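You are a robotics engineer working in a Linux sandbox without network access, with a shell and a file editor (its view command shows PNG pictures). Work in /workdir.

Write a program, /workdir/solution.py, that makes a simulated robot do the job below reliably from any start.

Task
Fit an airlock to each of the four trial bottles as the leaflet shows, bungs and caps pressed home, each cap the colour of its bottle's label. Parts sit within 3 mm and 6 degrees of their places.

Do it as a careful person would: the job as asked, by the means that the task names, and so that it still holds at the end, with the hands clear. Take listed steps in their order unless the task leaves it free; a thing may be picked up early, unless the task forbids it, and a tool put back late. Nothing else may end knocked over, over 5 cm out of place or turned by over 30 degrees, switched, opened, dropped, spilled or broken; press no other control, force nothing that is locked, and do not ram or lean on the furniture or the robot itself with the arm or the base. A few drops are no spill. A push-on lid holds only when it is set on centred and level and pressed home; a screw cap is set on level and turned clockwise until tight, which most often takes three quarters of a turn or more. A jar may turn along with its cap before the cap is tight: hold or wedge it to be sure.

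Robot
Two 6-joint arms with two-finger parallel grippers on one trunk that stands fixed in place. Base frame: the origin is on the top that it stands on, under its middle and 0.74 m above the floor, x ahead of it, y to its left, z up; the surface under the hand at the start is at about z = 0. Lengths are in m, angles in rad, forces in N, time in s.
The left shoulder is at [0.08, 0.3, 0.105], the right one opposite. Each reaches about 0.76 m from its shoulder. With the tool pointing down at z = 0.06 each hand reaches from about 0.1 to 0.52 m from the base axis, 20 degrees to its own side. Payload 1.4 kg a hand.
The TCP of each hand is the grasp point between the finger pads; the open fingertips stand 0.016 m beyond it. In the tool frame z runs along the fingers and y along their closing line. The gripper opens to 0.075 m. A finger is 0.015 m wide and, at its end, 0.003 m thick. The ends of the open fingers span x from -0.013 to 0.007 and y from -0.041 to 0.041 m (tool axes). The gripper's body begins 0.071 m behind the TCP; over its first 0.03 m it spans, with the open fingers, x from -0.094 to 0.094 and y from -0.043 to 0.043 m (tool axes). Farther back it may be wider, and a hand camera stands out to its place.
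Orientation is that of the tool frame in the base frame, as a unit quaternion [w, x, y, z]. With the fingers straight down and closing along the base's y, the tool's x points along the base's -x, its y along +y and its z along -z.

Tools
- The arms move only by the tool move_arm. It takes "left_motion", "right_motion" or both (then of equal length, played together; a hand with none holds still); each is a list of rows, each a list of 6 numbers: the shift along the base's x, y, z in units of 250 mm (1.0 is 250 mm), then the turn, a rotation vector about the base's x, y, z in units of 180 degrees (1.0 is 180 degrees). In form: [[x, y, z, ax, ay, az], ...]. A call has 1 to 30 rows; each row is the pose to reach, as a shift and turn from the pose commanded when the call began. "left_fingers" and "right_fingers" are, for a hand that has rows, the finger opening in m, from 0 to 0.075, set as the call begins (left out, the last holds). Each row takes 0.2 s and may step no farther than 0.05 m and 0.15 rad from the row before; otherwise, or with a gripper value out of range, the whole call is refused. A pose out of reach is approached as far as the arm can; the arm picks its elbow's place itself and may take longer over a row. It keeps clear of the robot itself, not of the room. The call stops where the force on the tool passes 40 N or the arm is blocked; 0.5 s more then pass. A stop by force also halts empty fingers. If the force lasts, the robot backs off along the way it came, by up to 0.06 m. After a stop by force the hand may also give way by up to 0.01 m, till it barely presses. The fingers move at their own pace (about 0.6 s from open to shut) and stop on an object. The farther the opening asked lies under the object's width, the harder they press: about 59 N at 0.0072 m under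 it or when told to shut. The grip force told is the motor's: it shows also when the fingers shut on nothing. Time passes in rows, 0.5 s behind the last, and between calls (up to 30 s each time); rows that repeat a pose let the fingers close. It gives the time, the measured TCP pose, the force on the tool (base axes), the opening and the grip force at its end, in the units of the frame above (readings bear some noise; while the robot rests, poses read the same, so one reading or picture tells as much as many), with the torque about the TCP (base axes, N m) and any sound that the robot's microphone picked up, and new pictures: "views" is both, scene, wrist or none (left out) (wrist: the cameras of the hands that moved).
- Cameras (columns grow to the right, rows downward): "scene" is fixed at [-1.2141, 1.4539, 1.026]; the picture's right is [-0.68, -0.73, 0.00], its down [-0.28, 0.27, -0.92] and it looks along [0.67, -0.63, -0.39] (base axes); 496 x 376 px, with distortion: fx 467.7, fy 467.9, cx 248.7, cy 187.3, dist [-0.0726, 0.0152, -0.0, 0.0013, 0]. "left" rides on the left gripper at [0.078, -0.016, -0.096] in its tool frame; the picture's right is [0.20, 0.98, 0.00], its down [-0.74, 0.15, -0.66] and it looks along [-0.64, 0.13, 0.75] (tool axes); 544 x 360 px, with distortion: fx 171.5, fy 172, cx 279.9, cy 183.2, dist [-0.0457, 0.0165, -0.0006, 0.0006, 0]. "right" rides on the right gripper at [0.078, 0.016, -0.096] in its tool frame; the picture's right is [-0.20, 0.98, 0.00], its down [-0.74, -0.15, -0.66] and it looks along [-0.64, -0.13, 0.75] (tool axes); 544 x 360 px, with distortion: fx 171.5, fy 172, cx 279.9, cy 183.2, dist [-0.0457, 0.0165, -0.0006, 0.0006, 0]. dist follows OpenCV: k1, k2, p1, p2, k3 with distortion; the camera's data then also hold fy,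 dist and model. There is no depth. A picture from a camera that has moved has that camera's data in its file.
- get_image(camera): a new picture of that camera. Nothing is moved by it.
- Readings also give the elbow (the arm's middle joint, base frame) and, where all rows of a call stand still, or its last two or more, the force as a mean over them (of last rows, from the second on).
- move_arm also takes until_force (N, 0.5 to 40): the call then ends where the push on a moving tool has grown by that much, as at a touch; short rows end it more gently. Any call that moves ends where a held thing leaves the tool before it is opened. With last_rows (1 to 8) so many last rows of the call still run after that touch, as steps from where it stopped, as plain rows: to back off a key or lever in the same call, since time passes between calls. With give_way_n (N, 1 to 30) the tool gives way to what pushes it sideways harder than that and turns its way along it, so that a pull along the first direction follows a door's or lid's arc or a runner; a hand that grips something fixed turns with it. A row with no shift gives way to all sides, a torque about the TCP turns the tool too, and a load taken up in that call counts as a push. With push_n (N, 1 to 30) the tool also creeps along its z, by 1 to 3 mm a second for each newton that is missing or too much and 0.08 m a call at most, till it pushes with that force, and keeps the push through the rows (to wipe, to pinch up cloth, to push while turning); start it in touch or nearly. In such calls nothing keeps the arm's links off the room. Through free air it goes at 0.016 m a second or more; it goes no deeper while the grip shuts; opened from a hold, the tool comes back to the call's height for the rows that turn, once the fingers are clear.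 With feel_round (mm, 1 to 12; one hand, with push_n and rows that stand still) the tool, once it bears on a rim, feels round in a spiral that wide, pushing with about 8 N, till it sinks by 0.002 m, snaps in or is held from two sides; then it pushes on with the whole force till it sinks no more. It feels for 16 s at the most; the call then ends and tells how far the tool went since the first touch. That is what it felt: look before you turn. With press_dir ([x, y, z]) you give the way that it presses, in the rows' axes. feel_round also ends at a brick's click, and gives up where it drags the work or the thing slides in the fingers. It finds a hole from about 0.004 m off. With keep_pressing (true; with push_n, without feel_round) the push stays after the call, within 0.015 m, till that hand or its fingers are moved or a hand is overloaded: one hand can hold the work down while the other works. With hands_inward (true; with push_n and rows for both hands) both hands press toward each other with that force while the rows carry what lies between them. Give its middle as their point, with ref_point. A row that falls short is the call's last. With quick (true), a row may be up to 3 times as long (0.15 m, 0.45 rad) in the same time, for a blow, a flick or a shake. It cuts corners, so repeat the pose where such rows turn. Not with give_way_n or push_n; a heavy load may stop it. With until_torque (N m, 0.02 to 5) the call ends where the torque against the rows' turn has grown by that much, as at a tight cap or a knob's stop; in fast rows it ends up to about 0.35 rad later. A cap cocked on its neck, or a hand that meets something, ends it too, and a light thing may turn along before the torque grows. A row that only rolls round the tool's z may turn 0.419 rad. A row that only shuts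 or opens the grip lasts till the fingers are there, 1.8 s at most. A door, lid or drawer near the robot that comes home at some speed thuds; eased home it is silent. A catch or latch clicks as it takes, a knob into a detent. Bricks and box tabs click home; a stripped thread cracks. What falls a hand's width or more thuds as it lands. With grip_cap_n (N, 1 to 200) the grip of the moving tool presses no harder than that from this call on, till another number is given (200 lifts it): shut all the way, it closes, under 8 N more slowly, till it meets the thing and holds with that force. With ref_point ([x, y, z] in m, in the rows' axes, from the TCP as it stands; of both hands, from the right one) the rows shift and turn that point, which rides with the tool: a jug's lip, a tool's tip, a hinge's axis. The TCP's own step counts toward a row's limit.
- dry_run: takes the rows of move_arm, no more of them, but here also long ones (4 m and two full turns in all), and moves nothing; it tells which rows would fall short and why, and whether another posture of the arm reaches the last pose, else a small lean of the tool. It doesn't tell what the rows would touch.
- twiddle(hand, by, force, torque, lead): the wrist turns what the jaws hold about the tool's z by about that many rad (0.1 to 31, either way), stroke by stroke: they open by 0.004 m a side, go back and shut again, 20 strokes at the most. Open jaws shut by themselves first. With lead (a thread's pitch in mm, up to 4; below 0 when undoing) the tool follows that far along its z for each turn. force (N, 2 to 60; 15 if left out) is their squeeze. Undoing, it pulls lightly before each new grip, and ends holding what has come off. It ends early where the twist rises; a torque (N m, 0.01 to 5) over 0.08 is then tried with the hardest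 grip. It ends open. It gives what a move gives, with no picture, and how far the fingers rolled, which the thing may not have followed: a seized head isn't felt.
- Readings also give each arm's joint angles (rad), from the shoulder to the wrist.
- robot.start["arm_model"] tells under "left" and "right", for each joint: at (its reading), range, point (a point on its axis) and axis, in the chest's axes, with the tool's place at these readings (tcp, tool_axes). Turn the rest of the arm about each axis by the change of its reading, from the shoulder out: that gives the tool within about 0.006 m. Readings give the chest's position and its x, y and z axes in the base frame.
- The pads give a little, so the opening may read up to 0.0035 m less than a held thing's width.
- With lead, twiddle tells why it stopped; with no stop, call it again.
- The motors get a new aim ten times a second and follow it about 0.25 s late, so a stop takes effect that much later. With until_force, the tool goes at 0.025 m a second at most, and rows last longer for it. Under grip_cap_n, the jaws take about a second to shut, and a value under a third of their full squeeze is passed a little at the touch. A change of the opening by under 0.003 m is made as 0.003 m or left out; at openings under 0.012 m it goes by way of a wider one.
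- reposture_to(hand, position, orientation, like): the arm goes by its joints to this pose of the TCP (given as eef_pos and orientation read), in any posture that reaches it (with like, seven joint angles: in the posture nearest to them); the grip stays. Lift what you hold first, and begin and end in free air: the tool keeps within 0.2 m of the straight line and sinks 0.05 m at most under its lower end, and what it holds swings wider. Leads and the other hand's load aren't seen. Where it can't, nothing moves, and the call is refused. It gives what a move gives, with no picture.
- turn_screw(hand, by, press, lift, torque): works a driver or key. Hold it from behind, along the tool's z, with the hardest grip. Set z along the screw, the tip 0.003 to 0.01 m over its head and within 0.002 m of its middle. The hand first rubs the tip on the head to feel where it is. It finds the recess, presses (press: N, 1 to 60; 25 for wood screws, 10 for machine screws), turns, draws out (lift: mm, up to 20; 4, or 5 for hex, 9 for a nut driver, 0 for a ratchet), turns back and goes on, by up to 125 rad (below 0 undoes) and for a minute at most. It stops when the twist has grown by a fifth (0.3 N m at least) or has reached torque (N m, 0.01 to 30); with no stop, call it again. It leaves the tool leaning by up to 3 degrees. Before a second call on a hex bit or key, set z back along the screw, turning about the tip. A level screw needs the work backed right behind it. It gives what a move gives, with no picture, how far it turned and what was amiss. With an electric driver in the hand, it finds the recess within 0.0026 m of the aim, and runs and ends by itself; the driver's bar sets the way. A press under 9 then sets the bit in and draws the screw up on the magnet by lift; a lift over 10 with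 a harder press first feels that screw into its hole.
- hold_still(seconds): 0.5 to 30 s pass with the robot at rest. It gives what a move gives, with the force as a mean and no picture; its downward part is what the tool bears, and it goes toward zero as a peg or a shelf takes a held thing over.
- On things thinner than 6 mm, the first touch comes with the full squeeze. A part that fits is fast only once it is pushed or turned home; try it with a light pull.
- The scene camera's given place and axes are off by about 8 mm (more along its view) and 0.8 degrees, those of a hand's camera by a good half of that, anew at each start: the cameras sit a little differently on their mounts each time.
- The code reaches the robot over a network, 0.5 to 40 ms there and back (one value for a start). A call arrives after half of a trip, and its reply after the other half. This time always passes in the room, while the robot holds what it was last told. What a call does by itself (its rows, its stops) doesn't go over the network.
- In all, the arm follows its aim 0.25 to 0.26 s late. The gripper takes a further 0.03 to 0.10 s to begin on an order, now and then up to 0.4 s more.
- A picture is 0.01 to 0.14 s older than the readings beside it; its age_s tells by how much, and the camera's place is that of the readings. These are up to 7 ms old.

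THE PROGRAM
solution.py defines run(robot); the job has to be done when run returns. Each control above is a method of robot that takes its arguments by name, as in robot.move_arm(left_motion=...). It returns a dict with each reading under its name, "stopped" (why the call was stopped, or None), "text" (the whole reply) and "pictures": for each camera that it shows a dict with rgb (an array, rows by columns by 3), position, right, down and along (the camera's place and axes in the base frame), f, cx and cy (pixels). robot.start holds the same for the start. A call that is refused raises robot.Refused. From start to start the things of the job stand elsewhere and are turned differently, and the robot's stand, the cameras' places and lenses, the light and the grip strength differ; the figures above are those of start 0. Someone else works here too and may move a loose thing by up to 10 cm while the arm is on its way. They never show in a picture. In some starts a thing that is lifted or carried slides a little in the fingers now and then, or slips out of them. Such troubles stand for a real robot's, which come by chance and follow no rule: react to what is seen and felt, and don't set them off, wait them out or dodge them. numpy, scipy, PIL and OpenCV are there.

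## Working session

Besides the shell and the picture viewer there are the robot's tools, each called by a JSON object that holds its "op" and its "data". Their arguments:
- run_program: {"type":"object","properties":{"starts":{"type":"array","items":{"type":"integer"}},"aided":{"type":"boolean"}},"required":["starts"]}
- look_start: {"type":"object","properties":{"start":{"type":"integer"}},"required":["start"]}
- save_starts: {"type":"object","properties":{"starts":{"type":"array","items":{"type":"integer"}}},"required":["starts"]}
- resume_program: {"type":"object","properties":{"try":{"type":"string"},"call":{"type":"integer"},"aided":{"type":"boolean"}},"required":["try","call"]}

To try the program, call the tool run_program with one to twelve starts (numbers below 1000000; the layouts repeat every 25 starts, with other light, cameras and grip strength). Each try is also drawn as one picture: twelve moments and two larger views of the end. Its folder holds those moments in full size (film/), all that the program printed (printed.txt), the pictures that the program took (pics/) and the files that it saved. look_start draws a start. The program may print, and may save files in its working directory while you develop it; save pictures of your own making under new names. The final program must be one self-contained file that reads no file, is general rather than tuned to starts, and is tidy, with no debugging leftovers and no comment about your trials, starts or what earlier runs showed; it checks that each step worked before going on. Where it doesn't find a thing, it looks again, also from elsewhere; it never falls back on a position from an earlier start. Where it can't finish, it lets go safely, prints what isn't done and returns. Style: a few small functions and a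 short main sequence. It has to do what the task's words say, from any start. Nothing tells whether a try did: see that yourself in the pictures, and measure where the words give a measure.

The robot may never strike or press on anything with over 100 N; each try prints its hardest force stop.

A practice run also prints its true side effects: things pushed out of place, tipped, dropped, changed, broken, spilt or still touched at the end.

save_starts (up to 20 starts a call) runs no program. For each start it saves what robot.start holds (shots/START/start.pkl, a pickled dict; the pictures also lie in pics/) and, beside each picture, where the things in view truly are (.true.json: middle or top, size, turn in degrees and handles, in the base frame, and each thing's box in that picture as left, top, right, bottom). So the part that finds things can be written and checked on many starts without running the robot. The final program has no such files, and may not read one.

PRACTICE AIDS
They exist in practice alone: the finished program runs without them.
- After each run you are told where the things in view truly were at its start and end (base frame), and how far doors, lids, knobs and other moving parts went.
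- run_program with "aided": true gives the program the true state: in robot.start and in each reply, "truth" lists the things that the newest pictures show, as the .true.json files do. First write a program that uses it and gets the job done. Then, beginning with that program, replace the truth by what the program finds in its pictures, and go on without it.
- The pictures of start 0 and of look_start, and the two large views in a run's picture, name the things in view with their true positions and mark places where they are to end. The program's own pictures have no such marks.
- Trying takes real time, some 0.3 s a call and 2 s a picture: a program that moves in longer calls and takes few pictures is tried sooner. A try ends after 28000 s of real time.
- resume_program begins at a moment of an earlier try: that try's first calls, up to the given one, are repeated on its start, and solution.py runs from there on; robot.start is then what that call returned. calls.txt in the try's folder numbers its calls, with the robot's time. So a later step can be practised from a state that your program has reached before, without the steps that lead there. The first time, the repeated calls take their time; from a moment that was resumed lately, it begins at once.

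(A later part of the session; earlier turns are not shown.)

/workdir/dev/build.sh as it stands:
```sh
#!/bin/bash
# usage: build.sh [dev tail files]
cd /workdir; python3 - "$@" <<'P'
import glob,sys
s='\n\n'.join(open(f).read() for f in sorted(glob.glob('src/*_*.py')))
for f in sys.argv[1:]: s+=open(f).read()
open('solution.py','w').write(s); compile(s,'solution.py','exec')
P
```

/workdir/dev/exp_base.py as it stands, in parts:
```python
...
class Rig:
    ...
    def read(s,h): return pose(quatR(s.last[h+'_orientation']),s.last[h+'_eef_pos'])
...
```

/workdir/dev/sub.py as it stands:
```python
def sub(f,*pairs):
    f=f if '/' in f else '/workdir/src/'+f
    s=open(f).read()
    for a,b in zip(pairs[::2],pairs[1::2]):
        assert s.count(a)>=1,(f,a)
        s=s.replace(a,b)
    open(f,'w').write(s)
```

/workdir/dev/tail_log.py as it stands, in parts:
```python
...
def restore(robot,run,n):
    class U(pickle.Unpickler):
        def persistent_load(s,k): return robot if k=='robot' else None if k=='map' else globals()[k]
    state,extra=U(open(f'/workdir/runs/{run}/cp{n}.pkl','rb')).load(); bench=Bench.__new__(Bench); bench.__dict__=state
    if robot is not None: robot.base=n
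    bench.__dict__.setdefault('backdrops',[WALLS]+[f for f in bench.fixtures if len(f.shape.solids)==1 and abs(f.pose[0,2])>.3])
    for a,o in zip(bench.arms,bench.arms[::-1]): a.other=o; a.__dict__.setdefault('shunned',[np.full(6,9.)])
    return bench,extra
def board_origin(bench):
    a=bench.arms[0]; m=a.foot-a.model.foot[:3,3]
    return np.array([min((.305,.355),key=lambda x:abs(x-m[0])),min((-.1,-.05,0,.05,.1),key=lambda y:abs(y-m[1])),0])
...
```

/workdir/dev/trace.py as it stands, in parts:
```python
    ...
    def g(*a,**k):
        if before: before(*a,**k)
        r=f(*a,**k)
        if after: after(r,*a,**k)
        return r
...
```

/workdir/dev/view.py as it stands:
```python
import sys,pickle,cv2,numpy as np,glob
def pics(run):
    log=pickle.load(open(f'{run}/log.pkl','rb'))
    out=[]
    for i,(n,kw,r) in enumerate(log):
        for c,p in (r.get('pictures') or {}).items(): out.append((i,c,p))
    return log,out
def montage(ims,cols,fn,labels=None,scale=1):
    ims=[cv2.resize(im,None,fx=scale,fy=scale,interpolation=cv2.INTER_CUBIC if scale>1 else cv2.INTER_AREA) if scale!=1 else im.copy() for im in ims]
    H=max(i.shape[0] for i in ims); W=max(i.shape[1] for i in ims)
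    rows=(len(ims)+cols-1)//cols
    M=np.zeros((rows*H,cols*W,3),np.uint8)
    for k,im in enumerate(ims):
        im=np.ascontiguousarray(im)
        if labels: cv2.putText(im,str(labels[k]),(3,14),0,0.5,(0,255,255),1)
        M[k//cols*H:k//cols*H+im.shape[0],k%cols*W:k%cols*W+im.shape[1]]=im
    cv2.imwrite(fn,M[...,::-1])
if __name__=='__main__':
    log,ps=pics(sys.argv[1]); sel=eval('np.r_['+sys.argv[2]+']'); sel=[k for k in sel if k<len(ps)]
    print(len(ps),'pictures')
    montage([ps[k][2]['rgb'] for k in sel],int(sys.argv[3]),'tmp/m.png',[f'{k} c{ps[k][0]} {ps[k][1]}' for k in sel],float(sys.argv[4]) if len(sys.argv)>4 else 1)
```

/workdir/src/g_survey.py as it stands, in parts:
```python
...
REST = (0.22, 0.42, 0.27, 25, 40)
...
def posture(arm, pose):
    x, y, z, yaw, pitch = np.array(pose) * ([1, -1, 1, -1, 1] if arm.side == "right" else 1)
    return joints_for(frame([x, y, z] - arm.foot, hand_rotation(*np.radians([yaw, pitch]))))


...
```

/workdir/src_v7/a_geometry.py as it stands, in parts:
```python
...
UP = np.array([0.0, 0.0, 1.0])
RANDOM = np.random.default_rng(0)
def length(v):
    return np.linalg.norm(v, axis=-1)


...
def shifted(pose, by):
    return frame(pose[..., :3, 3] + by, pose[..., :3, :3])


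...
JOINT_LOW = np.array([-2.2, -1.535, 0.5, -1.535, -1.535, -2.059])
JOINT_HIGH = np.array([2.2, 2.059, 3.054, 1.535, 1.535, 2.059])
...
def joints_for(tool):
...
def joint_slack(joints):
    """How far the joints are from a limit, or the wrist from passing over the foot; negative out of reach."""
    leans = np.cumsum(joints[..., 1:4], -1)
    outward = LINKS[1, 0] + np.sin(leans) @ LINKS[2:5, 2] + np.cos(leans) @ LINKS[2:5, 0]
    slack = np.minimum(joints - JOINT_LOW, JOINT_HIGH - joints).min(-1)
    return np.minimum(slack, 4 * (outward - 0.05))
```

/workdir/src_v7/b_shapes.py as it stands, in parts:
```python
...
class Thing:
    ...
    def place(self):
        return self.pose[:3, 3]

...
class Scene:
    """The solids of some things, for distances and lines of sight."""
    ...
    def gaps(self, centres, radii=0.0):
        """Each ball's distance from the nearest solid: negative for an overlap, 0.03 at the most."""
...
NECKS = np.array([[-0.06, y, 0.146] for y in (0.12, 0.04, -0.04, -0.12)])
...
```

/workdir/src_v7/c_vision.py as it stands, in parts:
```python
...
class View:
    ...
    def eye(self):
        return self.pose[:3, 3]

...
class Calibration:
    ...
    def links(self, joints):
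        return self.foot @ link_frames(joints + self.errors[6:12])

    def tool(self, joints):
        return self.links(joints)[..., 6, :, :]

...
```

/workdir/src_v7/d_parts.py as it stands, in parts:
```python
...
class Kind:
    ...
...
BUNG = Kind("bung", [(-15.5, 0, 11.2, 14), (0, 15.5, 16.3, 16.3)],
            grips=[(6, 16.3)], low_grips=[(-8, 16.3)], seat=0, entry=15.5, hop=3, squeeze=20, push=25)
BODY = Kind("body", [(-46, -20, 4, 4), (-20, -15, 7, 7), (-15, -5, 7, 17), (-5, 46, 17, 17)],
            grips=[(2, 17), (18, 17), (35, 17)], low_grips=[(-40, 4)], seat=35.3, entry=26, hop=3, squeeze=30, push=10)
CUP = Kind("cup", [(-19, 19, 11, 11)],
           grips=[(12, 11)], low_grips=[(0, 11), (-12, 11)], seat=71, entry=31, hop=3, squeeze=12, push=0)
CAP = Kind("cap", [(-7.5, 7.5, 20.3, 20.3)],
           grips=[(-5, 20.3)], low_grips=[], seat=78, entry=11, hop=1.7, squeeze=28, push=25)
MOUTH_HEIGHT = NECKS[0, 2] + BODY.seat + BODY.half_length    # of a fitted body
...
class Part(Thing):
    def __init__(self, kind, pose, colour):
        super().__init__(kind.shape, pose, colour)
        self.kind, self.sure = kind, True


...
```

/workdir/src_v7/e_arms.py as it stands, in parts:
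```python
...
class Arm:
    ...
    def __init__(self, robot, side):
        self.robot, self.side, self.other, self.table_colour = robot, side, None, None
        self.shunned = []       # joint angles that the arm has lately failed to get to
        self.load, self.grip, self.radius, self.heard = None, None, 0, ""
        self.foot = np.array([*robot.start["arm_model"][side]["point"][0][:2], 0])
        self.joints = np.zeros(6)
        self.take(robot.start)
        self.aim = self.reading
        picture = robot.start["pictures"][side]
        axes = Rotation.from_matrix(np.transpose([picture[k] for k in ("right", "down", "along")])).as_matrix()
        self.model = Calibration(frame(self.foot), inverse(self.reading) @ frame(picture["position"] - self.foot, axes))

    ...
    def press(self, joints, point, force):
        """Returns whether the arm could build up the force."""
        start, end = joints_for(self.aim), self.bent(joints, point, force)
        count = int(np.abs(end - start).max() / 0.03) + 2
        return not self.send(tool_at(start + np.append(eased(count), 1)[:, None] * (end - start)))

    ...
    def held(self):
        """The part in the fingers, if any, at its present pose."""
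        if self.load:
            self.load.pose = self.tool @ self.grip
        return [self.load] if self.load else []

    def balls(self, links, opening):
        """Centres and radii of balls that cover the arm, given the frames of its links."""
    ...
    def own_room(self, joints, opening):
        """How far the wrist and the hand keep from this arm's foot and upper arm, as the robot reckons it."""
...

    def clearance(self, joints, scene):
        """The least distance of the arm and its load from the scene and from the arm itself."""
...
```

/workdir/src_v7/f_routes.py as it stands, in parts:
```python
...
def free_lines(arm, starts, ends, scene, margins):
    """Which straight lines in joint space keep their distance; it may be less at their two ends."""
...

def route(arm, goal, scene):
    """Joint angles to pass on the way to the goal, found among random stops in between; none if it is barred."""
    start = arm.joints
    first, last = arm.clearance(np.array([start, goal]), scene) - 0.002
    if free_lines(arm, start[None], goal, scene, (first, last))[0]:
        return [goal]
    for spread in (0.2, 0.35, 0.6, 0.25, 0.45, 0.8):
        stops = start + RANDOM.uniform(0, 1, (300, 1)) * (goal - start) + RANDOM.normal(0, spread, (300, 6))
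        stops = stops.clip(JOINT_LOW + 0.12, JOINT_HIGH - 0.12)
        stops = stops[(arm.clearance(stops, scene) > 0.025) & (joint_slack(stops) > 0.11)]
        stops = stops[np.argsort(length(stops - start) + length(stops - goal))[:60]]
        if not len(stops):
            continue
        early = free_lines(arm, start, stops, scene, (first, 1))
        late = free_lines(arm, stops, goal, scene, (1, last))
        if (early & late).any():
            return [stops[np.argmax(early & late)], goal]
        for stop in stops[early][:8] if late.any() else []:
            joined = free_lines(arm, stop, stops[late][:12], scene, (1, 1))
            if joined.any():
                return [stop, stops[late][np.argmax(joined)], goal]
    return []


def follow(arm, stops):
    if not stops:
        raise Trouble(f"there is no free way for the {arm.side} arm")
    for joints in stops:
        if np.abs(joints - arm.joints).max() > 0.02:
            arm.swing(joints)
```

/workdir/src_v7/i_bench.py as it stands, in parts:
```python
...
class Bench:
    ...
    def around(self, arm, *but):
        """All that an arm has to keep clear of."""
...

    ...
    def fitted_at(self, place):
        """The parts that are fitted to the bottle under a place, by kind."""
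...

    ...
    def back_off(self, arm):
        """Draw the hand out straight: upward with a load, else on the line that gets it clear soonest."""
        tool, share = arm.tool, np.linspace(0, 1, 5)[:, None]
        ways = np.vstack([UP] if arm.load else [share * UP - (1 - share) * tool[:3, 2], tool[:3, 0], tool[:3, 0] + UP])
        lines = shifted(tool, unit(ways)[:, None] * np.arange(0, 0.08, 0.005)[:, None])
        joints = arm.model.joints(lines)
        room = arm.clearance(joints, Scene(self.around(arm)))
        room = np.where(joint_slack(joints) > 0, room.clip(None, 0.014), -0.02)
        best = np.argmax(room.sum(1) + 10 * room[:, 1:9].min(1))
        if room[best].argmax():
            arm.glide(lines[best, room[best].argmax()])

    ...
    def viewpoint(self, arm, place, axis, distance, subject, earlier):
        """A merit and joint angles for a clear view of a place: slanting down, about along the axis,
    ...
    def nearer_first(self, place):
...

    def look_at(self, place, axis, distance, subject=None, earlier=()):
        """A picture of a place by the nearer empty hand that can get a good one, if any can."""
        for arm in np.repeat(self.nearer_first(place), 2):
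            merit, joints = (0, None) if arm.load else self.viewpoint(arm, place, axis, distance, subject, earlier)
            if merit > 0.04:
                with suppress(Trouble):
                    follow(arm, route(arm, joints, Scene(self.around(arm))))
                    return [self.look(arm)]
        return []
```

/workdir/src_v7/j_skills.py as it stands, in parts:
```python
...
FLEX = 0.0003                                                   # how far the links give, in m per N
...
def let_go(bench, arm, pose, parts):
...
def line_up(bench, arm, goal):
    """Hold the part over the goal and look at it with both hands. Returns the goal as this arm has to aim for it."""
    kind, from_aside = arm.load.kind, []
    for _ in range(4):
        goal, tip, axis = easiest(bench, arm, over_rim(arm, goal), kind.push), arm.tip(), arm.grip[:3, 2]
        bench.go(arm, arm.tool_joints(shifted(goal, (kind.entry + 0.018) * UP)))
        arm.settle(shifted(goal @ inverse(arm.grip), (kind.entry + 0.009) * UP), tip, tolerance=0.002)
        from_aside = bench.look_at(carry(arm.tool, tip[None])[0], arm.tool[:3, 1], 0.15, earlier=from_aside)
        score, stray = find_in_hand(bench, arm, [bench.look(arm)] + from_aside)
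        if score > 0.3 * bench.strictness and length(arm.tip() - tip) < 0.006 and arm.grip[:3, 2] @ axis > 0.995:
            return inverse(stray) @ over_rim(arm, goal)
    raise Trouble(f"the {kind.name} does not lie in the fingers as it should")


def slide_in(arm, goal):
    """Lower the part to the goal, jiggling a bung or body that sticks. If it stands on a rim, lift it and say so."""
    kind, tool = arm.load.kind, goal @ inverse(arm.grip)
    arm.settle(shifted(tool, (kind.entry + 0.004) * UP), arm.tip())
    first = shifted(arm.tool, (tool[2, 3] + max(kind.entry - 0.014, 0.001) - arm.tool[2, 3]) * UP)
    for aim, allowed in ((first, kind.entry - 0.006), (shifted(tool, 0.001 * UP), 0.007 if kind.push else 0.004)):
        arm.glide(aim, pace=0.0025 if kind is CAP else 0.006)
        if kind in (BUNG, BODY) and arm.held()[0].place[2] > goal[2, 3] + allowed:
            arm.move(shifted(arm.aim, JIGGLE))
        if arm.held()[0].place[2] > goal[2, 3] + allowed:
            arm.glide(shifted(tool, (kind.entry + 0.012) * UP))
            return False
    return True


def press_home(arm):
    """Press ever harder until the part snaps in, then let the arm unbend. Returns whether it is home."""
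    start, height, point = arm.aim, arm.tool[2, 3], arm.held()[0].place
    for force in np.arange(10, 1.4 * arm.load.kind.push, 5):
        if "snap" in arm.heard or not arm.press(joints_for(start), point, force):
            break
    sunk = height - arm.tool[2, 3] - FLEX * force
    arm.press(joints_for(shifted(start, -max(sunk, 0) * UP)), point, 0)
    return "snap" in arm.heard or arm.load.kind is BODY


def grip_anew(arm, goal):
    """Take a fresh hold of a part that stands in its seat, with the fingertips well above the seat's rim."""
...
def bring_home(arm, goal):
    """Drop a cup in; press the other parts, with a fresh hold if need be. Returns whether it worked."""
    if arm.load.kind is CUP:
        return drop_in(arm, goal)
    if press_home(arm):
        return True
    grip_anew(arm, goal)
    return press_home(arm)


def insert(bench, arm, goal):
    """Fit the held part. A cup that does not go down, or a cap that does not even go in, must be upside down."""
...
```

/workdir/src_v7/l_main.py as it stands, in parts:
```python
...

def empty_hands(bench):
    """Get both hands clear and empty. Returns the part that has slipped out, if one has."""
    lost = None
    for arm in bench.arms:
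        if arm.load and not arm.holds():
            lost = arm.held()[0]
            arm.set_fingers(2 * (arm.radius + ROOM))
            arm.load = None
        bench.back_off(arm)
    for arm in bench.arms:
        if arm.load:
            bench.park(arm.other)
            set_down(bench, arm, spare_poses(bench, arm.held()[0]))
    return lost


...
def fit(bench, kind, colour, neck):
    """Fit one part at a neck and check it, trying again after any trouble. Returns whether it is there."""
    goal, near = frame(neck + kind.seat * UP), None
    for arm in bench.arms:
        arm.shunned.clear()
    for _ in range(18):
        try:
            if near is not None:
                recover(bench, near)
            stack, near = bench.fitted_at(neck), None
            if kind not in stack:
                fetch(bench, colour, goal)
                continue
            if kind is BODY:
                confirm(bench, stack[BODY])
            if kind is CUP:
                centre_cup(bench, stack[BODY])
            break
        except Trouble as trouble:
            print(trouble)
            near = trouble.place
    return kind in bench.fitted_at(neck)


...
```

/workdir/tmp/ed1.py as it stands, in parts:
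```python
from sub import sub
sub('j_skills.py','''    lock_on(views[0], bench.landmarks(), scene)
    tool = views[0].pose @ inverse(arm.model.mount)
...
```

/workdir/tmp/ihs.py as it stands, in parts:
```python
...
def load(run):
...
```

```bash
cd /workdir && export PYTHONPATH=dev:$PYTHONPATH && cat > tmp/stack.py <<'E'
import sys; sys.path.insert(0,'dev')
from lib import *
exec(open('dev/tail_log.py').read())
run,k=sys.argv[1],int(sys.argv[2]); ns=[int(x) for x in sys.argv[3].split(',')]
log=pickle.load(open(f'runs/{run}/log.pkl','rb')); cps=sorted(int(f.split('cp')[-1][:-4]) for f in glob.glob(f'runs/{run}/cp*')); B,_=restore(None,run,cps[0]); o=board_origin(B)
for n in ns:
    r=log[n][2]
    print(n,*[f"{t['name'].split()[-1]} {((np.array(t['centre'])-o-NECKS[k]*[1,1,0])*1000).round().astype(int)} t{t.get('tilt')} |" for t in r.get('truth') or [] if length((np.array(t['centre'])-o-NECKS[k])[:2])<0.02])
E
python3 tmp/stack.py 037_start314 0 686,687,688,689,690,691,692,693,694; python3 - <<'E'
import pickle
log=pickle.load(open('/workdir/runs/037_start314/log.pkl','rb'))
print([t for t in log[694][2]['truth']][:2])
E
```

```text
686 body [  0   0 181] t0 | cup [  0   0 197] t0 | bung [  0   0 146] t0 | cap [ -2  -3 238] t5 |
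687 body [ -1  -1 181] t2 | cup [ -1  -2 197] t2 | bung [  0   0 146] t0 | cap [ -2  -2 226] t6 |
688 body [ -1  -1 181] t2 | cup [ -1  -2 197] t2 | bung [  0   0 146] t0 | cap [ -2  -2 226] t6 |
689 body [ -1  -1 181] t2 | cup [ -3  -4 197] t2 | bung [  0   0 146] t0 | cap [ -2  -3 225] t4 |
690 body [ -1  -1 181] t2 | cup [ -3  -4 197] t2 | bung [  0   0 146] t0 | cap [ -2  -2 224] t2 |
691 body [ -1  -1 181] t2 | cup [ -3  -4 197] t2 | bung [  0   0 146] t0 | cap [ -2  -2 224] t2 |
692 body [  0   0 181] t0 | cup [ -2  -3 197] t0 | bung [  0   0 146] t0 | cap [  0   0 224] t0 |
693 body [  0   0 181] t0 | cup [ -2  -3 197] t0 | bung [  0   0 146] t0 | cap [  0   0 224] t0 |
694 body [  0   0 181] t0 | cup [ -2  -3 197] t0 | bung [  0   0 146] t0 | cap [  0   0 224] t0 |
[{'name': 'inner cup', 'centre': [0.295, 0.09, 0.197], 'size': [0.022, 0.022, 0.038], 'yaw': 157.0, 'tilt': 0, 'foot_top_z': [0.178, 0.216]}, {'name': 'airlock body', 'centre': [0.295, 0.17, 0.181], 'size': [0.034, 0.034, 0.092], 'yaw': 11.0, 'tilt': 0, 'foot_top_z': [0.135, 0.227]}]
```

```bash
cd /workdir && cat dev/tail_log.py dev/trace.py | cut -c1-220
```

```text
import pickle, time, os, glob
np.set_printoptions(precision=1,suppress=True,linewidth=190)
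SC=np.r_[[1000]*3,[57.3]*3]
LIMIT=1600
class Logged:
    def __init__(s,robot):
        s.robot=robot; s.start=robot.start; s.Refused=robot.Refused; s.log=[('start',{},robot.start)]; s.last=robot.start; s.truth=robot.start.get('truth',[]); s.base=0
    def __getattr__(s,name):
        def call(**kw):
            if s.n>LIMIT: raise RuntimeError('call limit')
            r=getattr(s.robot,name)(**kw); s.log.append((name,kw,r))
            if 'time' in r: s.last=r
            if r.get('truth'): s.truth=r['truth']
            return r
        return call
    @property
    def n(s): return s.base+len(s.log)-1
    def save(s): pickle.dump(s.log,open('log.pkl','wb'))
class _P(pickle.Pickler):
    def persistent_id(s,o):
        if isinstance(o,Logged): return 'robot'
        if isinstance(o,type) and globals().get(o.__name__) is o: return o.__name__
        if isinstance(o,Kind): return o.name.upper()
        if isinstance(o,Thing):
            for k in ('MAT','TABLE','BLOCK','RACK'):
                if o is globals()[k]: return k
        if isinstance(o,np.ndarray) and o.dtype==np.float32 and o.shape==(360,544): return 'map'
def checkpoint(bench,extra=None):
    robot=bench.arms[0].robot; state={k:v for k,v in bench.__dict__.items() if k!='survey'}
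    _P(open(f'cp{robot.n}.pkl','wb')).dump((state,extra))
def restore(robot,run,n):
    class U(pickle.Unpickler):
        def persistent_load(s,k): return robot if k=='robot' else None if k=='map' else globals()[k]
    state,extra=U(open(f'/workdir/runs/{run}/cp{n}.pkl','rb')).load(); bench=Bench.__new__(Bench); bench.__dict__=state
    if robot is not None: robot.base=n
    bench.__dict__.setdefault('backdrops',[WALLS]+[f for f in bench.fixtures if len(f.shape.solids)==1 and abs(f.pose[0,2])>.3])
    for a,o in zip(bench.arms,bench.arms[::-1]): a.other=o; a.__dict__.setdefault('shunned',[np.full(6,9.)])
    return bench,extra
def board_origin(bench):
    a=bench.arms[0]; m=a.foot-a.model.foot[:3,3]
    return np.array([min((.305,.355),key=lambda x:abs(x-m[0])),min((-.1,-.05,0,.05,.1),key=lambda y:abs(y-m[1])),0])
def true_near(bench,part):
    "error (mm) of the part's place against the newest truth, true tilt, own tilt"
    T=[t for t in bench.arms[0].robot.truth if t['name'].endswith(part.kind.name)]
    if not T: return None
    o=board_origin(bench); t=min(T,key=lambda t:length(np.array(t['centre'])-o-part.place))
    return f"err {(part.place+o-t['centre'])*1000} tilt {np.degrees(np.arccos(part.axis[2].clip(-1,1))):.1f}/{t['tilt']} true {(np.array(t['centre'])-o)*1000}"
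def force(arm): r=arm.robot.last; return np.array(r[arm.side+'_wrist_force'])
def gripf(arm): return arm.robot.last[arm.side+'_gripper_force']


# ---- dev tracing (not part of the final program)
import traceback
def wrap(name,after=None,before=None,owner=None):
    f=getattr(owner,name) if owner else globals()[name]
    def g(*a,**k):
        if before: before(*a,**k)
        r=f(*a,**k)
        if after: after(r,*a,**k)
        return r
    setattr(owner,name,g) if owner else globals().__setitem__(name,g)
LOG=[]; G={}
def note(*a):
    r=G['robot']; LOG.append(f"c{r.n} t{r.last['time']:.0f} "+' '.join(map(str,a)))
def tn(part): return true_near(G['bench'],part) or ''
wrap('__init__',lambda r,b,robot:G.update(bench=b),owner=Bench)
wrap('__init__',lambda r,t,what,*a:note('TROUBLE',what),owner=Trouble)
wrap('plan',lambda m,b,parts,goal:note('plan',m.arm.side,m.part.colour,m.part.place*1000,f'tilt {np.degrees(np.arccos(m.part.axis[2].clip(-1,1))):.0f} pitch {np.degrees(np.arctan2(-m.grasp[2,0],-m.grasp[2,2])):.0f} merit
wrap('refine',lambda r,*a,**k:G.update(score=r))
wrap('look_closely',lambda r,b,p,v:note('  close',r,f"{G['score']:.2f}",tn(p)),lambda b,p,v:G.update(old=p.pose))
wrap('turn_closed_end_up',lambda r,p,*a:note('  end',f'{r:.2f}',p.place*1000,p.axis))
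wrap('grab',lambda r,a,*_:note('  grab',f'w {a.opening*1000:.1f} g {gripf(a):.0f}'),owner=Arm)
wrap('viewpoint',lambda r,b,a,place,axis,d,sj,e:note('  view',a.side,f'{r[0]:.2f}',(a.model.camera(r[1])[:3,3]-place)*1000,f'dq {length(r[1]-a.joints):.1f}') if not a.load else 0,owner=Bench)
wrap('fit_grip',lambda r,*a:G.setdefault('fs',[]).append(r[0]))
def _fih(r,b,a,v):
    note('  hand',len(v),'%.2f/%.2f'%tuple(G['fs'][-2:]),(step_between(G['grip'],a.grip)*SC)[[0,1,2,4]],tn(a.load))
    G.setdefault('hands',[]).append(dict(n=G['robot'].n,kind=a.load.kind.name,colour=a.load.colour,tool=a.tool,old=G['grip'],new=a.grip,side=a.side,opening=a.opening,mount=a.model.mount,fitted=[(p.kind.name,p.pose) for p
wrap('find_in_hand',_fih,lambda b,a,v:G.update(grip=a.grip))
wrap('glide',lambda r,a,*_,**k:G.setdefault('gl',[]).append(a.load and (a.held()[0].place,force(a)[2])),owner=Arm)
wrap('slide_in',lambda r,a,goal:note('  slide',r,*[f'{(p-goal[:3,3])*1000}/{f:.0f}' for p,f in G['gl'][:None if r else -1]]),lambda *a:G.update(gl=[]))
def _home(r,a,tool,point=None,tolerance=0):
    if tolerance==.0004:
        g=tool@a.grip; note('  home',(a.held()[0].place-g[:3,3])*1000,g[:3,3]*1000,tn(a.load))
        if INSIDE:
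            v=[a.other.look(),a.look()][::-1]; b=G['bench']
            G.setdefault('inside',[]).append(dict(n=G['robot'].n,kind='cup',colour='cup',tool=a.tool,old=a.grip,new=a.grip,goal=g,side=a.side,opening=a.opening,mount=a.model.mount,fitted=[(p.kind.name,p.pose) for p in b.
wrap('settle',_home,owner=Arm)
wrap('drop_in',lambda r,a,g:note('  drop',r,tn(a.load)))
INSIDE=False
wrap('lock_on',lambda r,v,m,s:note('  LOCK',step_between(G['vp'],v.pose)*SC) if v.pose is not G['vp'] else 0,lambda v,m,s:G.update(vp=v.pose))
wrap('match',lambda r,*a:G.update(match=r[0]))
wrap('confirm',lambda r,b,p:note('  confirm',f"{G['match']:.2f}"))
wrap('examine',lambda r,b,p,v:note('  EXAMINE',p.colour,f"{G['score']:.2f}",p.axis,tn(p)))
def _tc(b,body):
    o=board_origin(b)
    for t in G['robot'].truth:
        c=np.array(t['centre'])-o-body.place*[1,1,0]
        if t['name'].endswith('cup') and length(c[:2])<.012: return c*1000
wrap('cup_in_mouth',lambda r,v,m:note('  mouth',r[0][:2]*1000,f'{r[1]:.2f}'))
wrap('cup_offset',lambda r,b,body:note('  OFFSET',None if r is None else r[:2]*1000,'true',_tc(b,body)))
wrap('astride',lambda r,b,body,way:note('  FLICK',r[0].side,f'{abs(r[1][:3,1]@way):.2f}'))
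wrap('grip_anew',lambda r,*a:note('  REGRIP'))
wrap('press',lambda r,a,j,p,f:G.setdefault('pr',[]).append(f"{f:.0f}:{a.held()[0].place[2]*1000:.0f}/{force(a)[2]:.0f}"),owner=Arm)
wrap('press_home',lambda r,a:note('  press',r,a.heard,*G.pop('pr',[])))
wrap('find_missing',lambda r,b,v:note('  missing',len(v),[c for k,c in b.missing()]),owner=Bench)
def _fit(r,b,kind,colour,neck):
    note('FIT',colour,r)
    if CHECKPOINTS: checkpoint(b,G['labels'])
wrap('fit',_fit)
def _sv(r,b):
    G['labels']=r; note('labels',r)
    if CHECKPOINTS: checkpoint(b,r)
wrap('survey',_sv,owner=Bench)
CHECKPOINTS=True; RESUME=None; _print=print; print=lambda *a:0
_run=run
def run(robot):
    G['robot']=robot=Logged(robot); t0=time.process_time()
    try:
        if RESUME:
            bench,labels=restore(robot,*RESUME); G.update(bench=bench,labels=labels); _fit0=fit; done=[len(bench.fitted)]
            def fit1(*a):
                done[0]-=1; return done[0]>=0 or _fit0(*a)
            bench.survey=lambda:labels
            globals().update(Bench=lambda r:bench,fit=fit1)
        _run(robot)
    except Exception: note(traceback.format_exc()[-900:]); _print(LOG[-1][-300:])
    finally:
        open('trace.txt','w').write('\n'.join(LOG)); pickle.dump(G.get('hands'),open('hands.pkl','wb')); pickle.dump(G.get('inside'),open('inside.pkl','wb')); robot.save()
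        _print(f"calls {robot.n} time {robot.last['time']:.0f} cpu {time.process_time()-t0:.0f} fitted {len(G['bench'].fitted)}")
```

```bash
cd /workdir && cat src/a_geometry.py; cat dev/lib.py | cut -c1-200
```

```text
import itertools
import re
from contextlib import suppress
from copy import copy

import cv2
import numpy as np
from scipy.linalg import block_diag
from scipy.spatial.transform import Rotation

# ---------------------------------------------------------------------------- geometry

UP = np.array([0.0, 0.0, 1.0])
RANDOM = np.random.default_rng(0)


def length(v):
    return np.linalg.norm(v, axis=-1)


def unit(v):
    return v / (length(v)[..., None] + 1e-12)


def dot(a, b):
    return np.sum(a * b, axis=-1)


def turn(vector):
    """Rotation matrices of rotation vectors."""
    vector = np.asarray(vector, float)
    return Rotation.from_rotvec(vector.reshape(-1, 3)).as_matrix().reshape(vector.shape + (3,))


def turn_vector(rotation):
    return Rotation.from_matrix(rotation.reshape(-1, 3, 3)).as_rotvec().reshape(rotation.shape[:-1])


def frame(place, rotation=np.eye(3)):
    """Poses as 4 x 4 matrices. Like all helpers here, it also takes stacks."""
    place = np.asarray(place, float)
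    pose = np.zeros(np.broadcast_shapes(place.shape[:-1], rotation.shape[:-2]) + (4, 4))
    pose[..., :3, :3], pose[..., :3, 3], pose[..., 3, 3] = rotation, place, 1
    return pose


def frame_along(place, axis):
    """A pose whose z is the given axis."""
    axis = unit(np.asarray(axis, float))
    x = unit(np.cross(np.where(np.abs(axis[..., 1:2]) < 0.8, [0, 1, 0], [1, 0, 0]), axis))
    return frame(place, np.stack([x, np.cross(axis, x), axis], -1))


def inverse(pose):
    return np.linalg.inv(pose)


def carry(pose, points):
    return points @ pose[..., :3, :3].swapaxes(-1, -2) + pose[..., None, :3, 3]


def nudged(pose, step):
    """The pose shifted by step[:3] and turned about its own origin by step[3:], in outer axes."""
    step = np.asarray(step, float)
    return frame(pose[..., :3, 3] + step[..., :3], turn(step[..., 3:]) @ pose[..., :3, :3])


def shifted(pose, by):
    return frame(pose[..., :3, 3] + by, pose[..., :3, :3])


def step_between(a, b):
    """The step that nudges pose a to pose b."""
    rotation = b[..., :3, :3] @ a[..., :3, :3].swapaxes(-1, -2)
    return np.concatenate([b[..., :3, 3] - a[..., :3, 3], turn_vector(rotation)], -1)


def hand_rotation(yaw, pitch):
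    """Fingers down, then leant forward by pitch, then swung about the vertical by yaw."""
    yaw, pitch = np.asarray(yaw, float)[..., None], np.asarray(pitch, float)[..., None]
    return turn(yaw * UP) @ turn((np.pi - pitch) * [0, 1, 0])


# ---------------------------------------------------------------------------- an arm's links

LINKS = np.array([[0, 0, 0], [0.02, 0, 0.105], [0, 0, 0.264], [-0.06, 0, 0.245], [0, 0, 0.074], [0, 0, 0]])
AXES = np.array([[0, 0, 1], [0, 1, 0], [0, 1, 0], [0, 1, 0], [1, 0, 0], [0, 0, 1]])
TOOL = np.array([0.044, 0, 0.1663])
JOINT_LOW = np.array([-2.2, -1.535, 0.5, -1.535, -1.535, -2.059])
JOINT_HIGH = np.array([2.2, 2.059, 3.054, 1.535, 1.535, 2.059])


def link_frames(joints):
    """The frames of the six links and of the tool, seen from the arm's foot."""
    frames, pose = [], np.eye(4)
    for i in range(6):
        pose = pose @ frame(LINKS[i], turn(joints[..., i, None] * AXES[i]))
        frames.append(pose)
    return np.stack(frames + [pose @ frame(TOOL)], -3)


def tool_at(joints):
    return link_frames(joints)[..., 6, :, :]


def joints_for(tool):
    """The elbow-up joint angles for tool poses seen from the arm's foot; past a limit if out of reach."""
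    rotation = tool[..., :3, :3]
    wrist = tool[..., :3, 3] - rotation @ TOOL
    heading = np.arctan2(wrist[..., 1], wrist[..., 0])
    local = turn(-heading[..., None] * UP) @ rotation
    pitch = np.arctan2(local[..., 0, 2], local[..., 2, 2]) % (2 * np.pi)
    side = -np.arcsin(np.clip(local[..., 1, 2], -1, 1))
    roll = np.arctan2(local[..., 1, 0], local[..., 1, 1])
    out = length(wrist[..., :2]) - LINKS[4, 2] * np.sin(pitch) - LINKS[1, 0]
    up = wrist[..., 2] - LINKS[4, 2] * np.cos(pitch) - LINKS[1, 2]
    upper, fore = length(LINKS[2:4])
    cosine = (out ** 2 + up ** 2 - upper ** 2 - fore ** 2) / (2 * upper * fore)
    bend = np.arccos(np.clip(cosine, -1, 1))
    shoulder = np.arctan2(out, up) - np.arctan2(fore * np.sin(bend), upper + fore * np.cos(bend))
    elbow = bend - np.arctan2(LINKS[3, 0], LINKS[3, 2])
    return np.stack([heading, shoulder, elbow, pitch - shoulder - elbow, side, roll], -1)


def joint_slack(joints):
    """How far the joints are from a limit, or the wrist from passing over the foot; negative out of reach."""
    leans = np.cumsum(joints[..., 1:4], -1)
    outward = LINKS[1, 0] + np.sin(leans) @ LINKS[2:5, 2] + np.cos(leans) @ LINKS[2:5, 0]
    slack = np.minimum(joints - JOINT_LOW, JOINT_HIGH - joints).min(-1)
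    return np.minimum(slack, 4 * (outward - 0.05))
import sys,pickle,glob,time,os
sys.path.insert(0,'/workdir/dev')
from view import pics,montage
for _f in sorted(glob.glob('/workdir/src/[a-y]_*.py')): exec(compile(open(_f).read(),_f,'exec'))
np.set_printoptions(precision=2,suppress=True,linewidth=190)
SC=np.r_[[1000]*3,[57.3]*3]
def read_pose(r,h): return frame(np.array(r[h+'_eef_pos'])-[.06,.3 if h=='left' else -.3,0],Rotation.from_quat(np.roll(r[h+'_orientation'],-1)).as_matrix())
def cam_of(p,h): return frame(p['position']-[.06,.3 if h=='left' else -.3,0],Rotation.from_matrix(np.array([p['right'],p['down'],p['along']]).T).as_matrix())
def draw(view,things,scene,sc=2,col=(0,255,0)):
    im=cv2.resize(view.image.clip(0,255).astype(np.uint8),None,fx=sc,fy=sc,interpolation=cv2.INTER_CUBIC)
    for t in things:
        for u in outline(view,t,scene)[1]:
            x,y=((u+.5)*sc-.5).round().astype(int); im[y,x]=col
            im[y:y+1+(sc>2),x:x+2]=col
    return im
class Replay:
    "Arms and calibrated survey views from a logged run"
    def __init__(s,run,n=11):
        s.name=run; s.log=pickle.load(open(run+'/log.pkl','rb')); s.start=s.log[0][2]; s.Refused=KeyError
        s.arms={h:Arm(s,h) for h in('left','right')}; s.views={h:[] for h in s.arms}; s.truth={}
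        for i,(name,kw,r) in enumerate(s.log):
            if 'time' in r and 'left_eef_pos' in r:
                for a in s.arms.values(): a.take(r)
            if all(len(v)>=n for v in s.views.values()): break
            for t in r.get('truth',[]): s.truth[tuple(t['centre'])]=t
            if name=='get_image' and kw['camera']!='scene':
                s.r=r; s.views[kw['camera']].append(s.arms[kw['camera']].look())
        s.at=i
    def get_image(s,camera): return s.r
    def calibrate(s):
        for h,a in s.arms.items():
            a.model.find_board(s.views[h]); a.model.fit(s.views[h],LANDMARKS[:3],Scene(FURNITURE),[28,22,16,12],False); a.model.fit(s.views[h],LANDMARKS,Scene(FURNITURE),[9,6,4,3,2,2])
        return s
def true_parts(R):
    "truth in the board frame: kind, colour, centre, tilt, yaw"
    lay=int(R.name.split('start')[-1])%25; T=dict(R.truth)
    for f in glob.glob(f'/workdir/shots/{lay}/pics/*.true.json'):
        import json; j=json.load(open(f)); j=j if isinstance(j,list) else j.get('things',j)
        for t in j: T.setdefault(tuple(t['centre']),t)
    a=R.arms['left']; m=a.foot-a.model.foot[:3,3]; mat=np.array([min((.305,.355),key=lambda x:abs(x-m[0])),min((-.1,-.05,0,.05,.1),key=lambda y:abs(y-m[1])),0])
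    for t in T.values():
        if t['name']=='black work board': mat=np.array([*t['centre'][:2],0])
    out=[]
    for t in T.values():
        k=t['name'].split()[-1]; c=np.array(t['centre'])-mat
        if k in('bung','body','cup','cap') and not any(o[0]==k and length(o[2]-c)<.005 for o in out): out.append((k,t['name'].split()[0] if k=='cap' else k,c,t['tilt'],t['yaw']))
    return out
def prepared(run):
    R=Replay(run).calibrate(); S=Scene(FURNITURE)
    for h in R.views:
        c=table_colour(R.views[h],S)
        for v in R.views[h]: v.table_colour=c
    R.all=R.views['left']+R.views['right']; return R
def jacobian(q):
    T=tool_at(q); return np.array([step_between(T,tool_at(q+1e-5*e))/1e-5 for e in np.eye(6)]).T
def chain(*parts):
    out=[]
    for run,n in parts:
        log=pickle.load(open(f'runs/{run}/log.pkl','rb')); out+=log[(1 if out else 0):(n+1 if n else None)]
    return out
def cached(run):
    "views (calibrated), truth list, models of a survey run"
    fn='cache/'+os.path.basename(run)+'.pkl'
    if not os.path.exists(fn):
        R=prepared(run); V=[{**v.__dict__,'image':v.image.astype(np.float16),'maps':{}} for v in R.all]
        pickle.dump((V,true_parts(R),{h:a.model.__dict__ for h,a in R.arms.items()},{k:R.start[k] for k in R.start if k!='truth'}),open(fn,'wb'))
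    V,P,M,start=pickle.load(open(fn,'rb')); views=[]
    for d in V: v=View.__new__(View); v.__dict__=d; v.image=v.image.astype(np.float32); views.append(v)
    return views,P,M,start
def surveys(pat='*'):
    return sorted(r for p in pat.split(',') for r in glob.glob('runs/00[78]_start'+p)+glob.glob('surveys/*_start'+p))
def offline_bench(run):
    "a Bench with a survey's calibration and detected parts, arms at REST"
    views,P,M,start=cached(run)
    class R: pass
    R.start=start; b=Bench(R)
    for a in b.arms:
        a.model.__dict__=M[a.side]; a.joints=posture(a,REST); foot=a.model.foot[:3,3]*[1,1,0]
        b.fixtures+=[Thing(cone(0,.15,.055)+box(.045,.105,0,.025),frame(foot)),Thing(cone(0,.9,.04),frame(foot-a.foot))]
    b.fixtures.append(find_leaflet(views,Scene(FURNITURE))); b.views=views
    for k,c,p in pickle.load(open('cache/det'+run[-3:]+'.pkl','rb')):
        if k in('cup','cap') and p[2,2]<-.5: p=frame_along(p[:3,3],-p[:3,2])
        b.loose.append(Part(globals()[k.upper()],p,c))
    return b
KINDS={'bung':BUNG,'body':BODY,'cup':CUP,'cap':CAP}
def hand_cases(run):
    "in-hand looks of a traced run: dict with views (watcher first), true centre/tilt/yaw"
    log=pickle.load(open(f'{run}/log.pkl','rb')); H=pickle.load(open(f'{run}/hands.pkl','rb')); base=int(os.environ.get('BASE',0))
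    for h in H:
        ims=[(i,kw['camera'],r) for i,(n,kw,r) in enumerate(log[:h['n']-base+1]) if n=='get_image'][-len(h['views']):]; V=[]
        if 'cams' in h: ims=ims[-1:]+ims[:-1]
        for (i,cam,r),(pose,joints,tc) in zip(ims,h['views']):
            v=View(r['pictures'][cam],joints,pose); v.table_colour=tc; v.cam=cam; v.rgb=r['pictures'][cam]['rgb']; V.append(v)
        h['views']=V; p=(h['tool']@h['new'])[:3,3]; T=[t for t in h['truth'] if t['name'].endswith(h['kind'])]
        h['true']=min(T,key=lambda t:length(np.array(t['centre'])-h['origin']-p)) if T else None
    return H
def crop_at(view,things,place,half=70,sc=3,raw=False):
    im=draw(view,[] if raw else things,Scene(things),sc); x,y=(view.project(place[None])[0]*sc).astype(int); im=np.pad(im,[(600,600),(600,600),(0,0)]); x=np.clip(x,0,544*sc); y=np.clip(y,0,360*sc)
    return im[y+600-half*sc:y+600+half*sc,x+600-half*sc:x+600+half*sc]
def patch(fn,*pairs):
    import inspect,glob,re
    src=''.join(open(f).read() for f in sorted(glob.glob('/workdir/src/*.py')))
    m=re.search(r'^def '+fn+r'\(.*?(?=^\S)',src+'\n#',re.S|re.M); s=m[0]
    for a,b in zip(pairs[::2],pairs[1::2]): assert a in s,a; s=s.replace(a,b)
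    exec(s,globals())
```

```bash
cd /workdir && export PYTHONPATH=dev:$PYTHONPATH && cat > tmp/stuck.py <<'E'
import sys; sys.path.insert(0,'dev')
from lib import *
exec(open('dev/tail_log.py').read())
np.set_printoptions(precision=3)
B,_=restore(None,'037_start316',324); a=B.arms[0]
S=Scene(B.around(a)); q=a.joints
print(q,joint_slack(q),JOINT_LOW,JOINT_HIGH)
c,r=a.balls(a.model.links(q),a.opening); g=S.gaps(c,r); i=np.argsort(g)[:5]; print(i,g[i],c[i],len(g))
print('own',a.own_room(q,a.opening),'clear',a.clearance(q,S))
for j in range(6):
    print(j,[np.round([a.clearance(q+d*np.eye(6)[j],S)*1000,joint_slack(q+d*np.eye(6)[j])],2).tolist() for d in (-.3,-.1,.1,.3)])
E
python3 tmp/stuck.py
```

```text
[-1.202 -1.193  2.864 -0.07  -1.01  -0.051] 0.19033649778312967 [-2.2   -1.535  0.5   -1.535 -1.535 -2.059] [2.2   2.059 3.054 1.535 1.535 2.059]
[22 21 10  9 23] [0.013 0.013 0.013 0.013 0.019] [[-0.086  0.101  0.186]
 [-0.087  0.101  0.178]
 [-0.077  0.148  0.187]
 [-0.078  0.148  0.179]
 [-0.096  0.1    0.18 ]] 43
own 0.029999999999999995 clear 0.01279499673478265
0 [[30.0, 0.19], [9.59, 0.19], [-7.24, 0.19], [16.84, 0.19]]
1 [[19.83, 0.03], [11.91, 0.14], [6.98, 0.19], [-6.99, 0.19]]
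2 [[30.0, 0.1], [13.12, 0.17], [9.5, 0.09], [-37.81, -0.11]]
3 [[3.06, 0.18], [8.37, 0.19], [12.23, 0.19], [4.92, 0.18]]
4 [[17.18, 0.19], [1.58, 0.19], [2.09, 0.19], [17.47, 0.19]]
5 [[5.05, 0.19], [9.92, 0.19], [9.48, 0.19], [4.88, 0.19]]
```

```bash
cd /workdir && for f in runs/03[2-7]_*/trace.txt; do n=$(grep -c "passed its limit\|was blocked" $f); [ $n -gt 0 ] && echo $f $n; done; grep -h "press True  10" runs/03[67]*/trace.txt | sed 's/.*press True  10:\([0-9]*\).*/\1/' | sort -n | uniq -c | tr '\n' ' '; echo; sed -n 1,45p src/d_parts.py
```

```text
runs/037_start320/trace.txt 12
      1 95       1 117       1 167       1 171       2 172       2 173       4 174       7 175       6 176       6 177      12 178      29 179      15 180       3 181       2 182       2 183       1 184       1 185 
# ---------------------------------------------------------------------------- the parts


class Kind:
    """A kind of part, with z up as it is fitted and lengths in mm.

    sections: bottom, top and their radii. grips: heights down to which the fingers reach, with the radii there;
    the low ones will do to move the part about, but not to fit it.
    seat: height of its middle over the neck as it is let go. entry: how far it goes in to get there.
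    hop: how far aside to try next if it does not go in.
    squeeze and push: the forces, in N, to hold it and to bring it home.
    """

    def __init__(self, name, sections, grips, low_grips, seat, entry, hop, squeeze, push):
        sections = np.array(sections) / 1000
        self.grips, self.low = np.array(grips + low_grips) / 1000, slice(len(grips), None)
        self.seat, self.entry, self.hop, self.squeeze, self.push = seat / 1000, entry / 1000, hop / 1000, squeeze, push
        self.name, self.shape = name, sum((cone(*s) for s in sections[1:]), cone(*sections[0]))
        rims = np.c_[sections[:, :2].ravel(), sections[:, 2:].ravel()]
        self.half_length, self.radius = rims.max(0)
        heights = np.linspace(-1, 1, int(self.half_length / 0.003) + 2) * (self.half_length - 0.002)
        radii = np.interp(heights, *rims.T)
        self.weight_height, self.bulk_height = (np.average(heights, weights=radii ** power) for power in (1, 3))
        self.balls = np.c_[np.outer(heights, UP), radii]
        self.balls[:, 3] = np.minimum(radii, self.half_length - np.abs(heights) + 0.006)
        self.skin = np.array([[r * np.cos(t), r * np.sin(t), h] for h, r in [*rims, *zip(heights, radii)]
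                              for t in np.linspace(0, 2 * np.pi, 20, endpoint=False)])
        self.outlines = np.array([self.outline_from(angle) for angle in np.radians(np.arange(5, 180, 10))])

    def bulk(self, poses):
        """The middle of the part's thick end, which is what stands out in a picture."""
        return poses[..., :3, 3] + self.bulk_height * poses[..., :3, 2]

    def outline_from(self, angle, count=48):
        """Evenly spread points and normals of the outline, for an eye that far from z toward x."""
        eye, thing = 0.25 * np.array([np.sin(angle), 0, np.cos(angle)]), Thing(self.shape, np.eye(4))
        points, _, outward = thing.contour(eye)
        outer = ~Scene([thing]).hides(eye, eye + 2 * (points + 0.0015 * outward - eye))
        points, outward = points[outer], outward[outer]
        rays, chosen = unit(points - eye), [0]
        while len(chosen) < count:
            chosen.append(np.argmin((rays @ rays[chosen].T).max(1)))
        return points[chosen], outward[chosen]
```

```bash
cd /workdir && export PYTHONPATH=dev:$PYTHONPATH && python3 - <<'E'
from sub import sub
sub('d_parts.py',
'''    hop: how far aside to try next if it does not go in.
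''','''    slack: how much of that may be left to pressing. hop: how far aside to try next if it does not go in.
''',
'''    def __init__(self, name, sections, grips, low_grips, seat, entry, hop, squeeze, push):''',
'''    def __init__(self, name, sections, grips, low_grips, seat, entry, slack, hop, squeeze, push):''',
'''        self.seat, self.entry, self.hop, self.squeeze, self.push = seat / 1000, entry / 1000, hop / 1000, squeeze, push
''','''        self.seat, self.entry, self.slack, self.hop = np.array([seat, entry, slack, hop]) / 1000
        self.squeeze, self.push = squeeze, push
''',
'''grips=[(6, 16.3)], low_grips=[(-8, 16.3)], seat=0, entry=15.5, hop=3, squeeze=20, push=25)''',
'''grips=[(6, 16.3)], low_grips=[(-8, 16.3)], seat=0, entry=15.5, slack=7, hop=3, squeeze=20, push=25)''',
'''grips=[(2, 17), (18, 17), (35, 17)], low_grips=[(-40, 4)], seat=35.3, entry=26, hop=3, squeeze=30, push=10)''',
'''grips=[(2, 17), (18, 17), (35, 17)], low_grips=[(-40, 4)],
            seat=35.3, entry=26, slack=22, hop=3, squeeze=30, push=12)''',
'''seat=71, entry=31, hop=3,''','''seat=71, entry=31, slack=4, hop=3,''',
'''seat=78, entry=11, hop=1.7,''','''seat=78, entry=11, slack=7, hop=1.7,''')
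sub('j_skills.py',
'''(shifted(tool, 0.001 * UP), 0.007 if kind.push else 0.004)):''','''(shifted(tool, 0.001 * UP), kind.slack)):''',
'''def press_home(arm):
    """Press ever harder until the part snaps in, then let the arm unbend. Returns whether it is home."""
    start, height, point = arm.aim, arm.tool[2, 3], arm.held()[0].place
    for force in np.arange(10, 1.4 * arm.load.kind.push, 5):
        if "snap" in arm.heard or not arm.press(joints_for(start), point, force):
            break
    sunk = height - arm.tool[2, 3] - FLEX * force
    arm.press(joints_for(shifted(start, -max(sunk, 0) * UP)), point, 0)
    return "snap" in arm.heard or arm.load.kind is BODY
''','''def press_home(arm, goal):
    """Press ever harder until the part snaps in, or a body is down, then let the arm unbend.

    Returns whether it is home.
    """
    start, point, kind = arm.aim, arm.held()[0].place, arm.load.kind
    for force in np.arange(10, kind.push + 10, 5):
        able = "snap" in arm.heard or arm.press(joints_for(start), point, force)
        height = arm.held()[0].place[2] + FLEX * force
        home = "snap" in arm.heard or kind is BODY and height < goal[2, 3] + 0.003
        if home or not able:
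            break
    arm.press(joints_for(shifted(start, min(height - point[2], 0) * UP)), point, 0)
    return home
''',
'''    if press_home(arm):
        return True
    grip_anew(arm, goal)
    return press_home(arm)''','''    if press_home(arm, goal):
        return True
    grip_anew(arm, goal)
    return press_home(arm, goal)''')
E
grep -n "press_home" dev/trace.py | cut -c1-200
```

```text
55:wrap('press_home',lambda r,a:note('  press',r,a.heard,*G.pop('pr',[])))
```

```bash
cd /workdir && export PYTHONPATH=dev:$PYTHONPATH && python3 - <<'E'
from sub import sub
sub('f_routes.py',
'''def route(arm, goal, scene):
    """Joint angles to pass on the way to the goal, found among random stops in between; none if it is barred."""
    start = arm.joints
    first, last''','''def connect(arm, start, goal, scene):
    """Joint angles to pass from start to goal, found among random stops in between; none if the way is barred."""
    first, last''',
'''def follow(arm, stops):''','''def way_out(arm, joints, scene):
    """The nearest roomy joint angles that a free line from these leads to."""
    stops = joints + RANDOM.normal(0, 1, (3000, 6)) * RANDOM.uniform(0.05, 0.3, (3000, 1))
    stops = stops[np.argsort(length(stops - joints) - 40 * arm.clearance(stops, scene))[:300]]
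    free = free_lines(arm, joints, stops, scene, (arm.clearance(joints, scene) - 0.002, 1))
    return stops[free.argmax()] if free.any() else joints


def route(arm, goal, scene):
    """Stops on a free way to the goal, which first leads out of tight spots at its ends if need be."""
    if stops := connect(arm, arm.joints, goal, scene):
        return stops
    start, end = way_out(arm, arm.joints, scene), way_out(arm, goal, scene)
    stops = connect(arm, start, end, scene)
    return stops and [start, *stops, goal]


def follow(arm, stops):''')
sub('i_bench.py','room.clip(None, 0.014)','room.clip(None, 0.019)',
'''        for arm in np.repeat(self.nearer_first(place), 2):
            merit, joints = (0, None) if arm.load else self.viewpoint(arm, place, axis, distance, subject, earlier)
''','''        for arm, avoided in itertools.product(self.nearer_first(place), (earlier, earlier, ())):
            merit, joints = (0, None) if arm.load else self.viewpoint(arm, place, axis, distance, subject, avoided)
''')
sub('j_skills.py','''    kind, from_aside = arm.load.kind, []
    for _ in range(4):
''','''    kind, from_aside = arm.load.kind, []
    for attempt in range(5):
''','''earlier=from_aside)
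''','''earlier=from_aside)
        if not from_aside and attempt < 2:
            arm.shunned.append(arm.joints)
            continue
''')
E
sed -i "s/wrap('press_home',lambda r,a:/wrap('press_home',lambda r,a,g:/" dev/trace.py
cat > tmp/stuck.py <<'E'
import sys; sys.path.insert(0,'dev')
from lib import *
exec(open('dev/tail_log.py').read())
np.set_printoptions(precision=2)
B,_=restore(None,'037_start316',324); a=B.arms[0]
S=Scene(B.around(a))
for i in range(6):
    t=time.time(); g=posture(a,REST) if i<3 else B.viewpoint(a,NECKS[3]+.1*UP,UP,.15,None,())[1]
    s=route(a,g,S); print(len(s),s and s[0]-a.joints,round(time.time()-t,1))
E
python3 tmp/stuck.py
```

```text
4 [-0.2  -0.18 -0.01  0.2  -0.1  -0.1 ] 3.7
3 [-0.03 -0.19 -0.09 -0.02  0.04 -0.01] 3.1
3 [-0.17 -0.17 -0.17  0.1  -0.12  0.13] 3.0
0 [] 2.5
0 [] 2.5
5 [-0.18 -0.11 -0.14  0.06 -0.13  0.05] 2.6
```

```bash
cd /workdir && export PYTHONPATH=dev:$PYTHONPATH && python3 - <<'E'
from sub import sub
sub('e_arms.py',
'''        self.shunned = []       # joint angles that the arm has lately failed to get to
''','''        self.shunned = []       # joint angles that have lately not done for the arm
        self.knocks = 0         # how often it has run into something
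''',
'''                self.aim = self.reading
                return reply["stopped"]''','''                self.aim = self.reading
                self.knocks += "left the tool" not in reply["stopped"]
                return reply["stopped"]''')
sub('l_main.py',
'''def empty_hands(bench):
    """Get both hands clear and empty. Returns the part that has slipped out, if one has."""''',
'''def in_seat(part):
    beside, above = length((part.place - NECKS)[:, :2]).min(), part.place[2] - NECKS[0, 2] - part.kind.seat
    return beside < 0.01 and -0.02 < above < part.kind.entry - 0.005


def empty_hands(bench):
    """Get both hands clear and empty; what sticks in its seat stays there. Returns a part that has slipped out."""''',
'''        bench.back_off(arm)
    for arm in bench.arms:
        if arm.load:''','''        bench.back_off(arm)
        if arm.load and in_seat(arm.held()[0]):
            let_go(bench, arm, arm.load.pose, bench.fitted)
    for arm in bench.arms:
        if arm.load:''',
'''    for _ in range(18):
        try:''','''    for _ in range(18):
        if sum(arm.knocks for arm in bench.arms) > 4:
            break
        try:''')
E
cat > tmp/stuck2.py <<'E'
import sys; sys.path.insert(0,'dev')
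from lib import *
exec(open('dev/tail_log.py').read())
np.set_printoptions(precision=2)
B,_=restore(None,'037_start316',324); a=B.arms[0]
S=Scene(B.around(a)); a.joints=posture(a,REST)
for k in range(4):
  o=[]
  for i in range(5):
    m,g=B.viewpoint(a,NECKS[k]+.07*UP,UP,.13,B.fitted_at(NECKS[k])[BODY],())
    s=route(a,g,S); o.append(f'{m:.2f}:{len(s)}')
  print(k,o)
E
python3 tmp/stuck2.py
```

```text
0 ['0.88:1', '0.87:1', '0.89:1', '0.87:1', '0.88:1']
1 ['0.68:1', '0.71:1', '0.64:1', '0.66:1', '0.65:1']
2 ['0.18:1', '0.00:1', '0.21:1', '0.00:1', '0.00:0']
3 ['0.00:2', '0.00:2', '0.00:2', '0.00:2', '0.00:2']
```

```bash
cd /workdir && dev/build.sh dev/tail_log.py dev/trace.py && cp -r src src_v8
```

```text
(no output)
```

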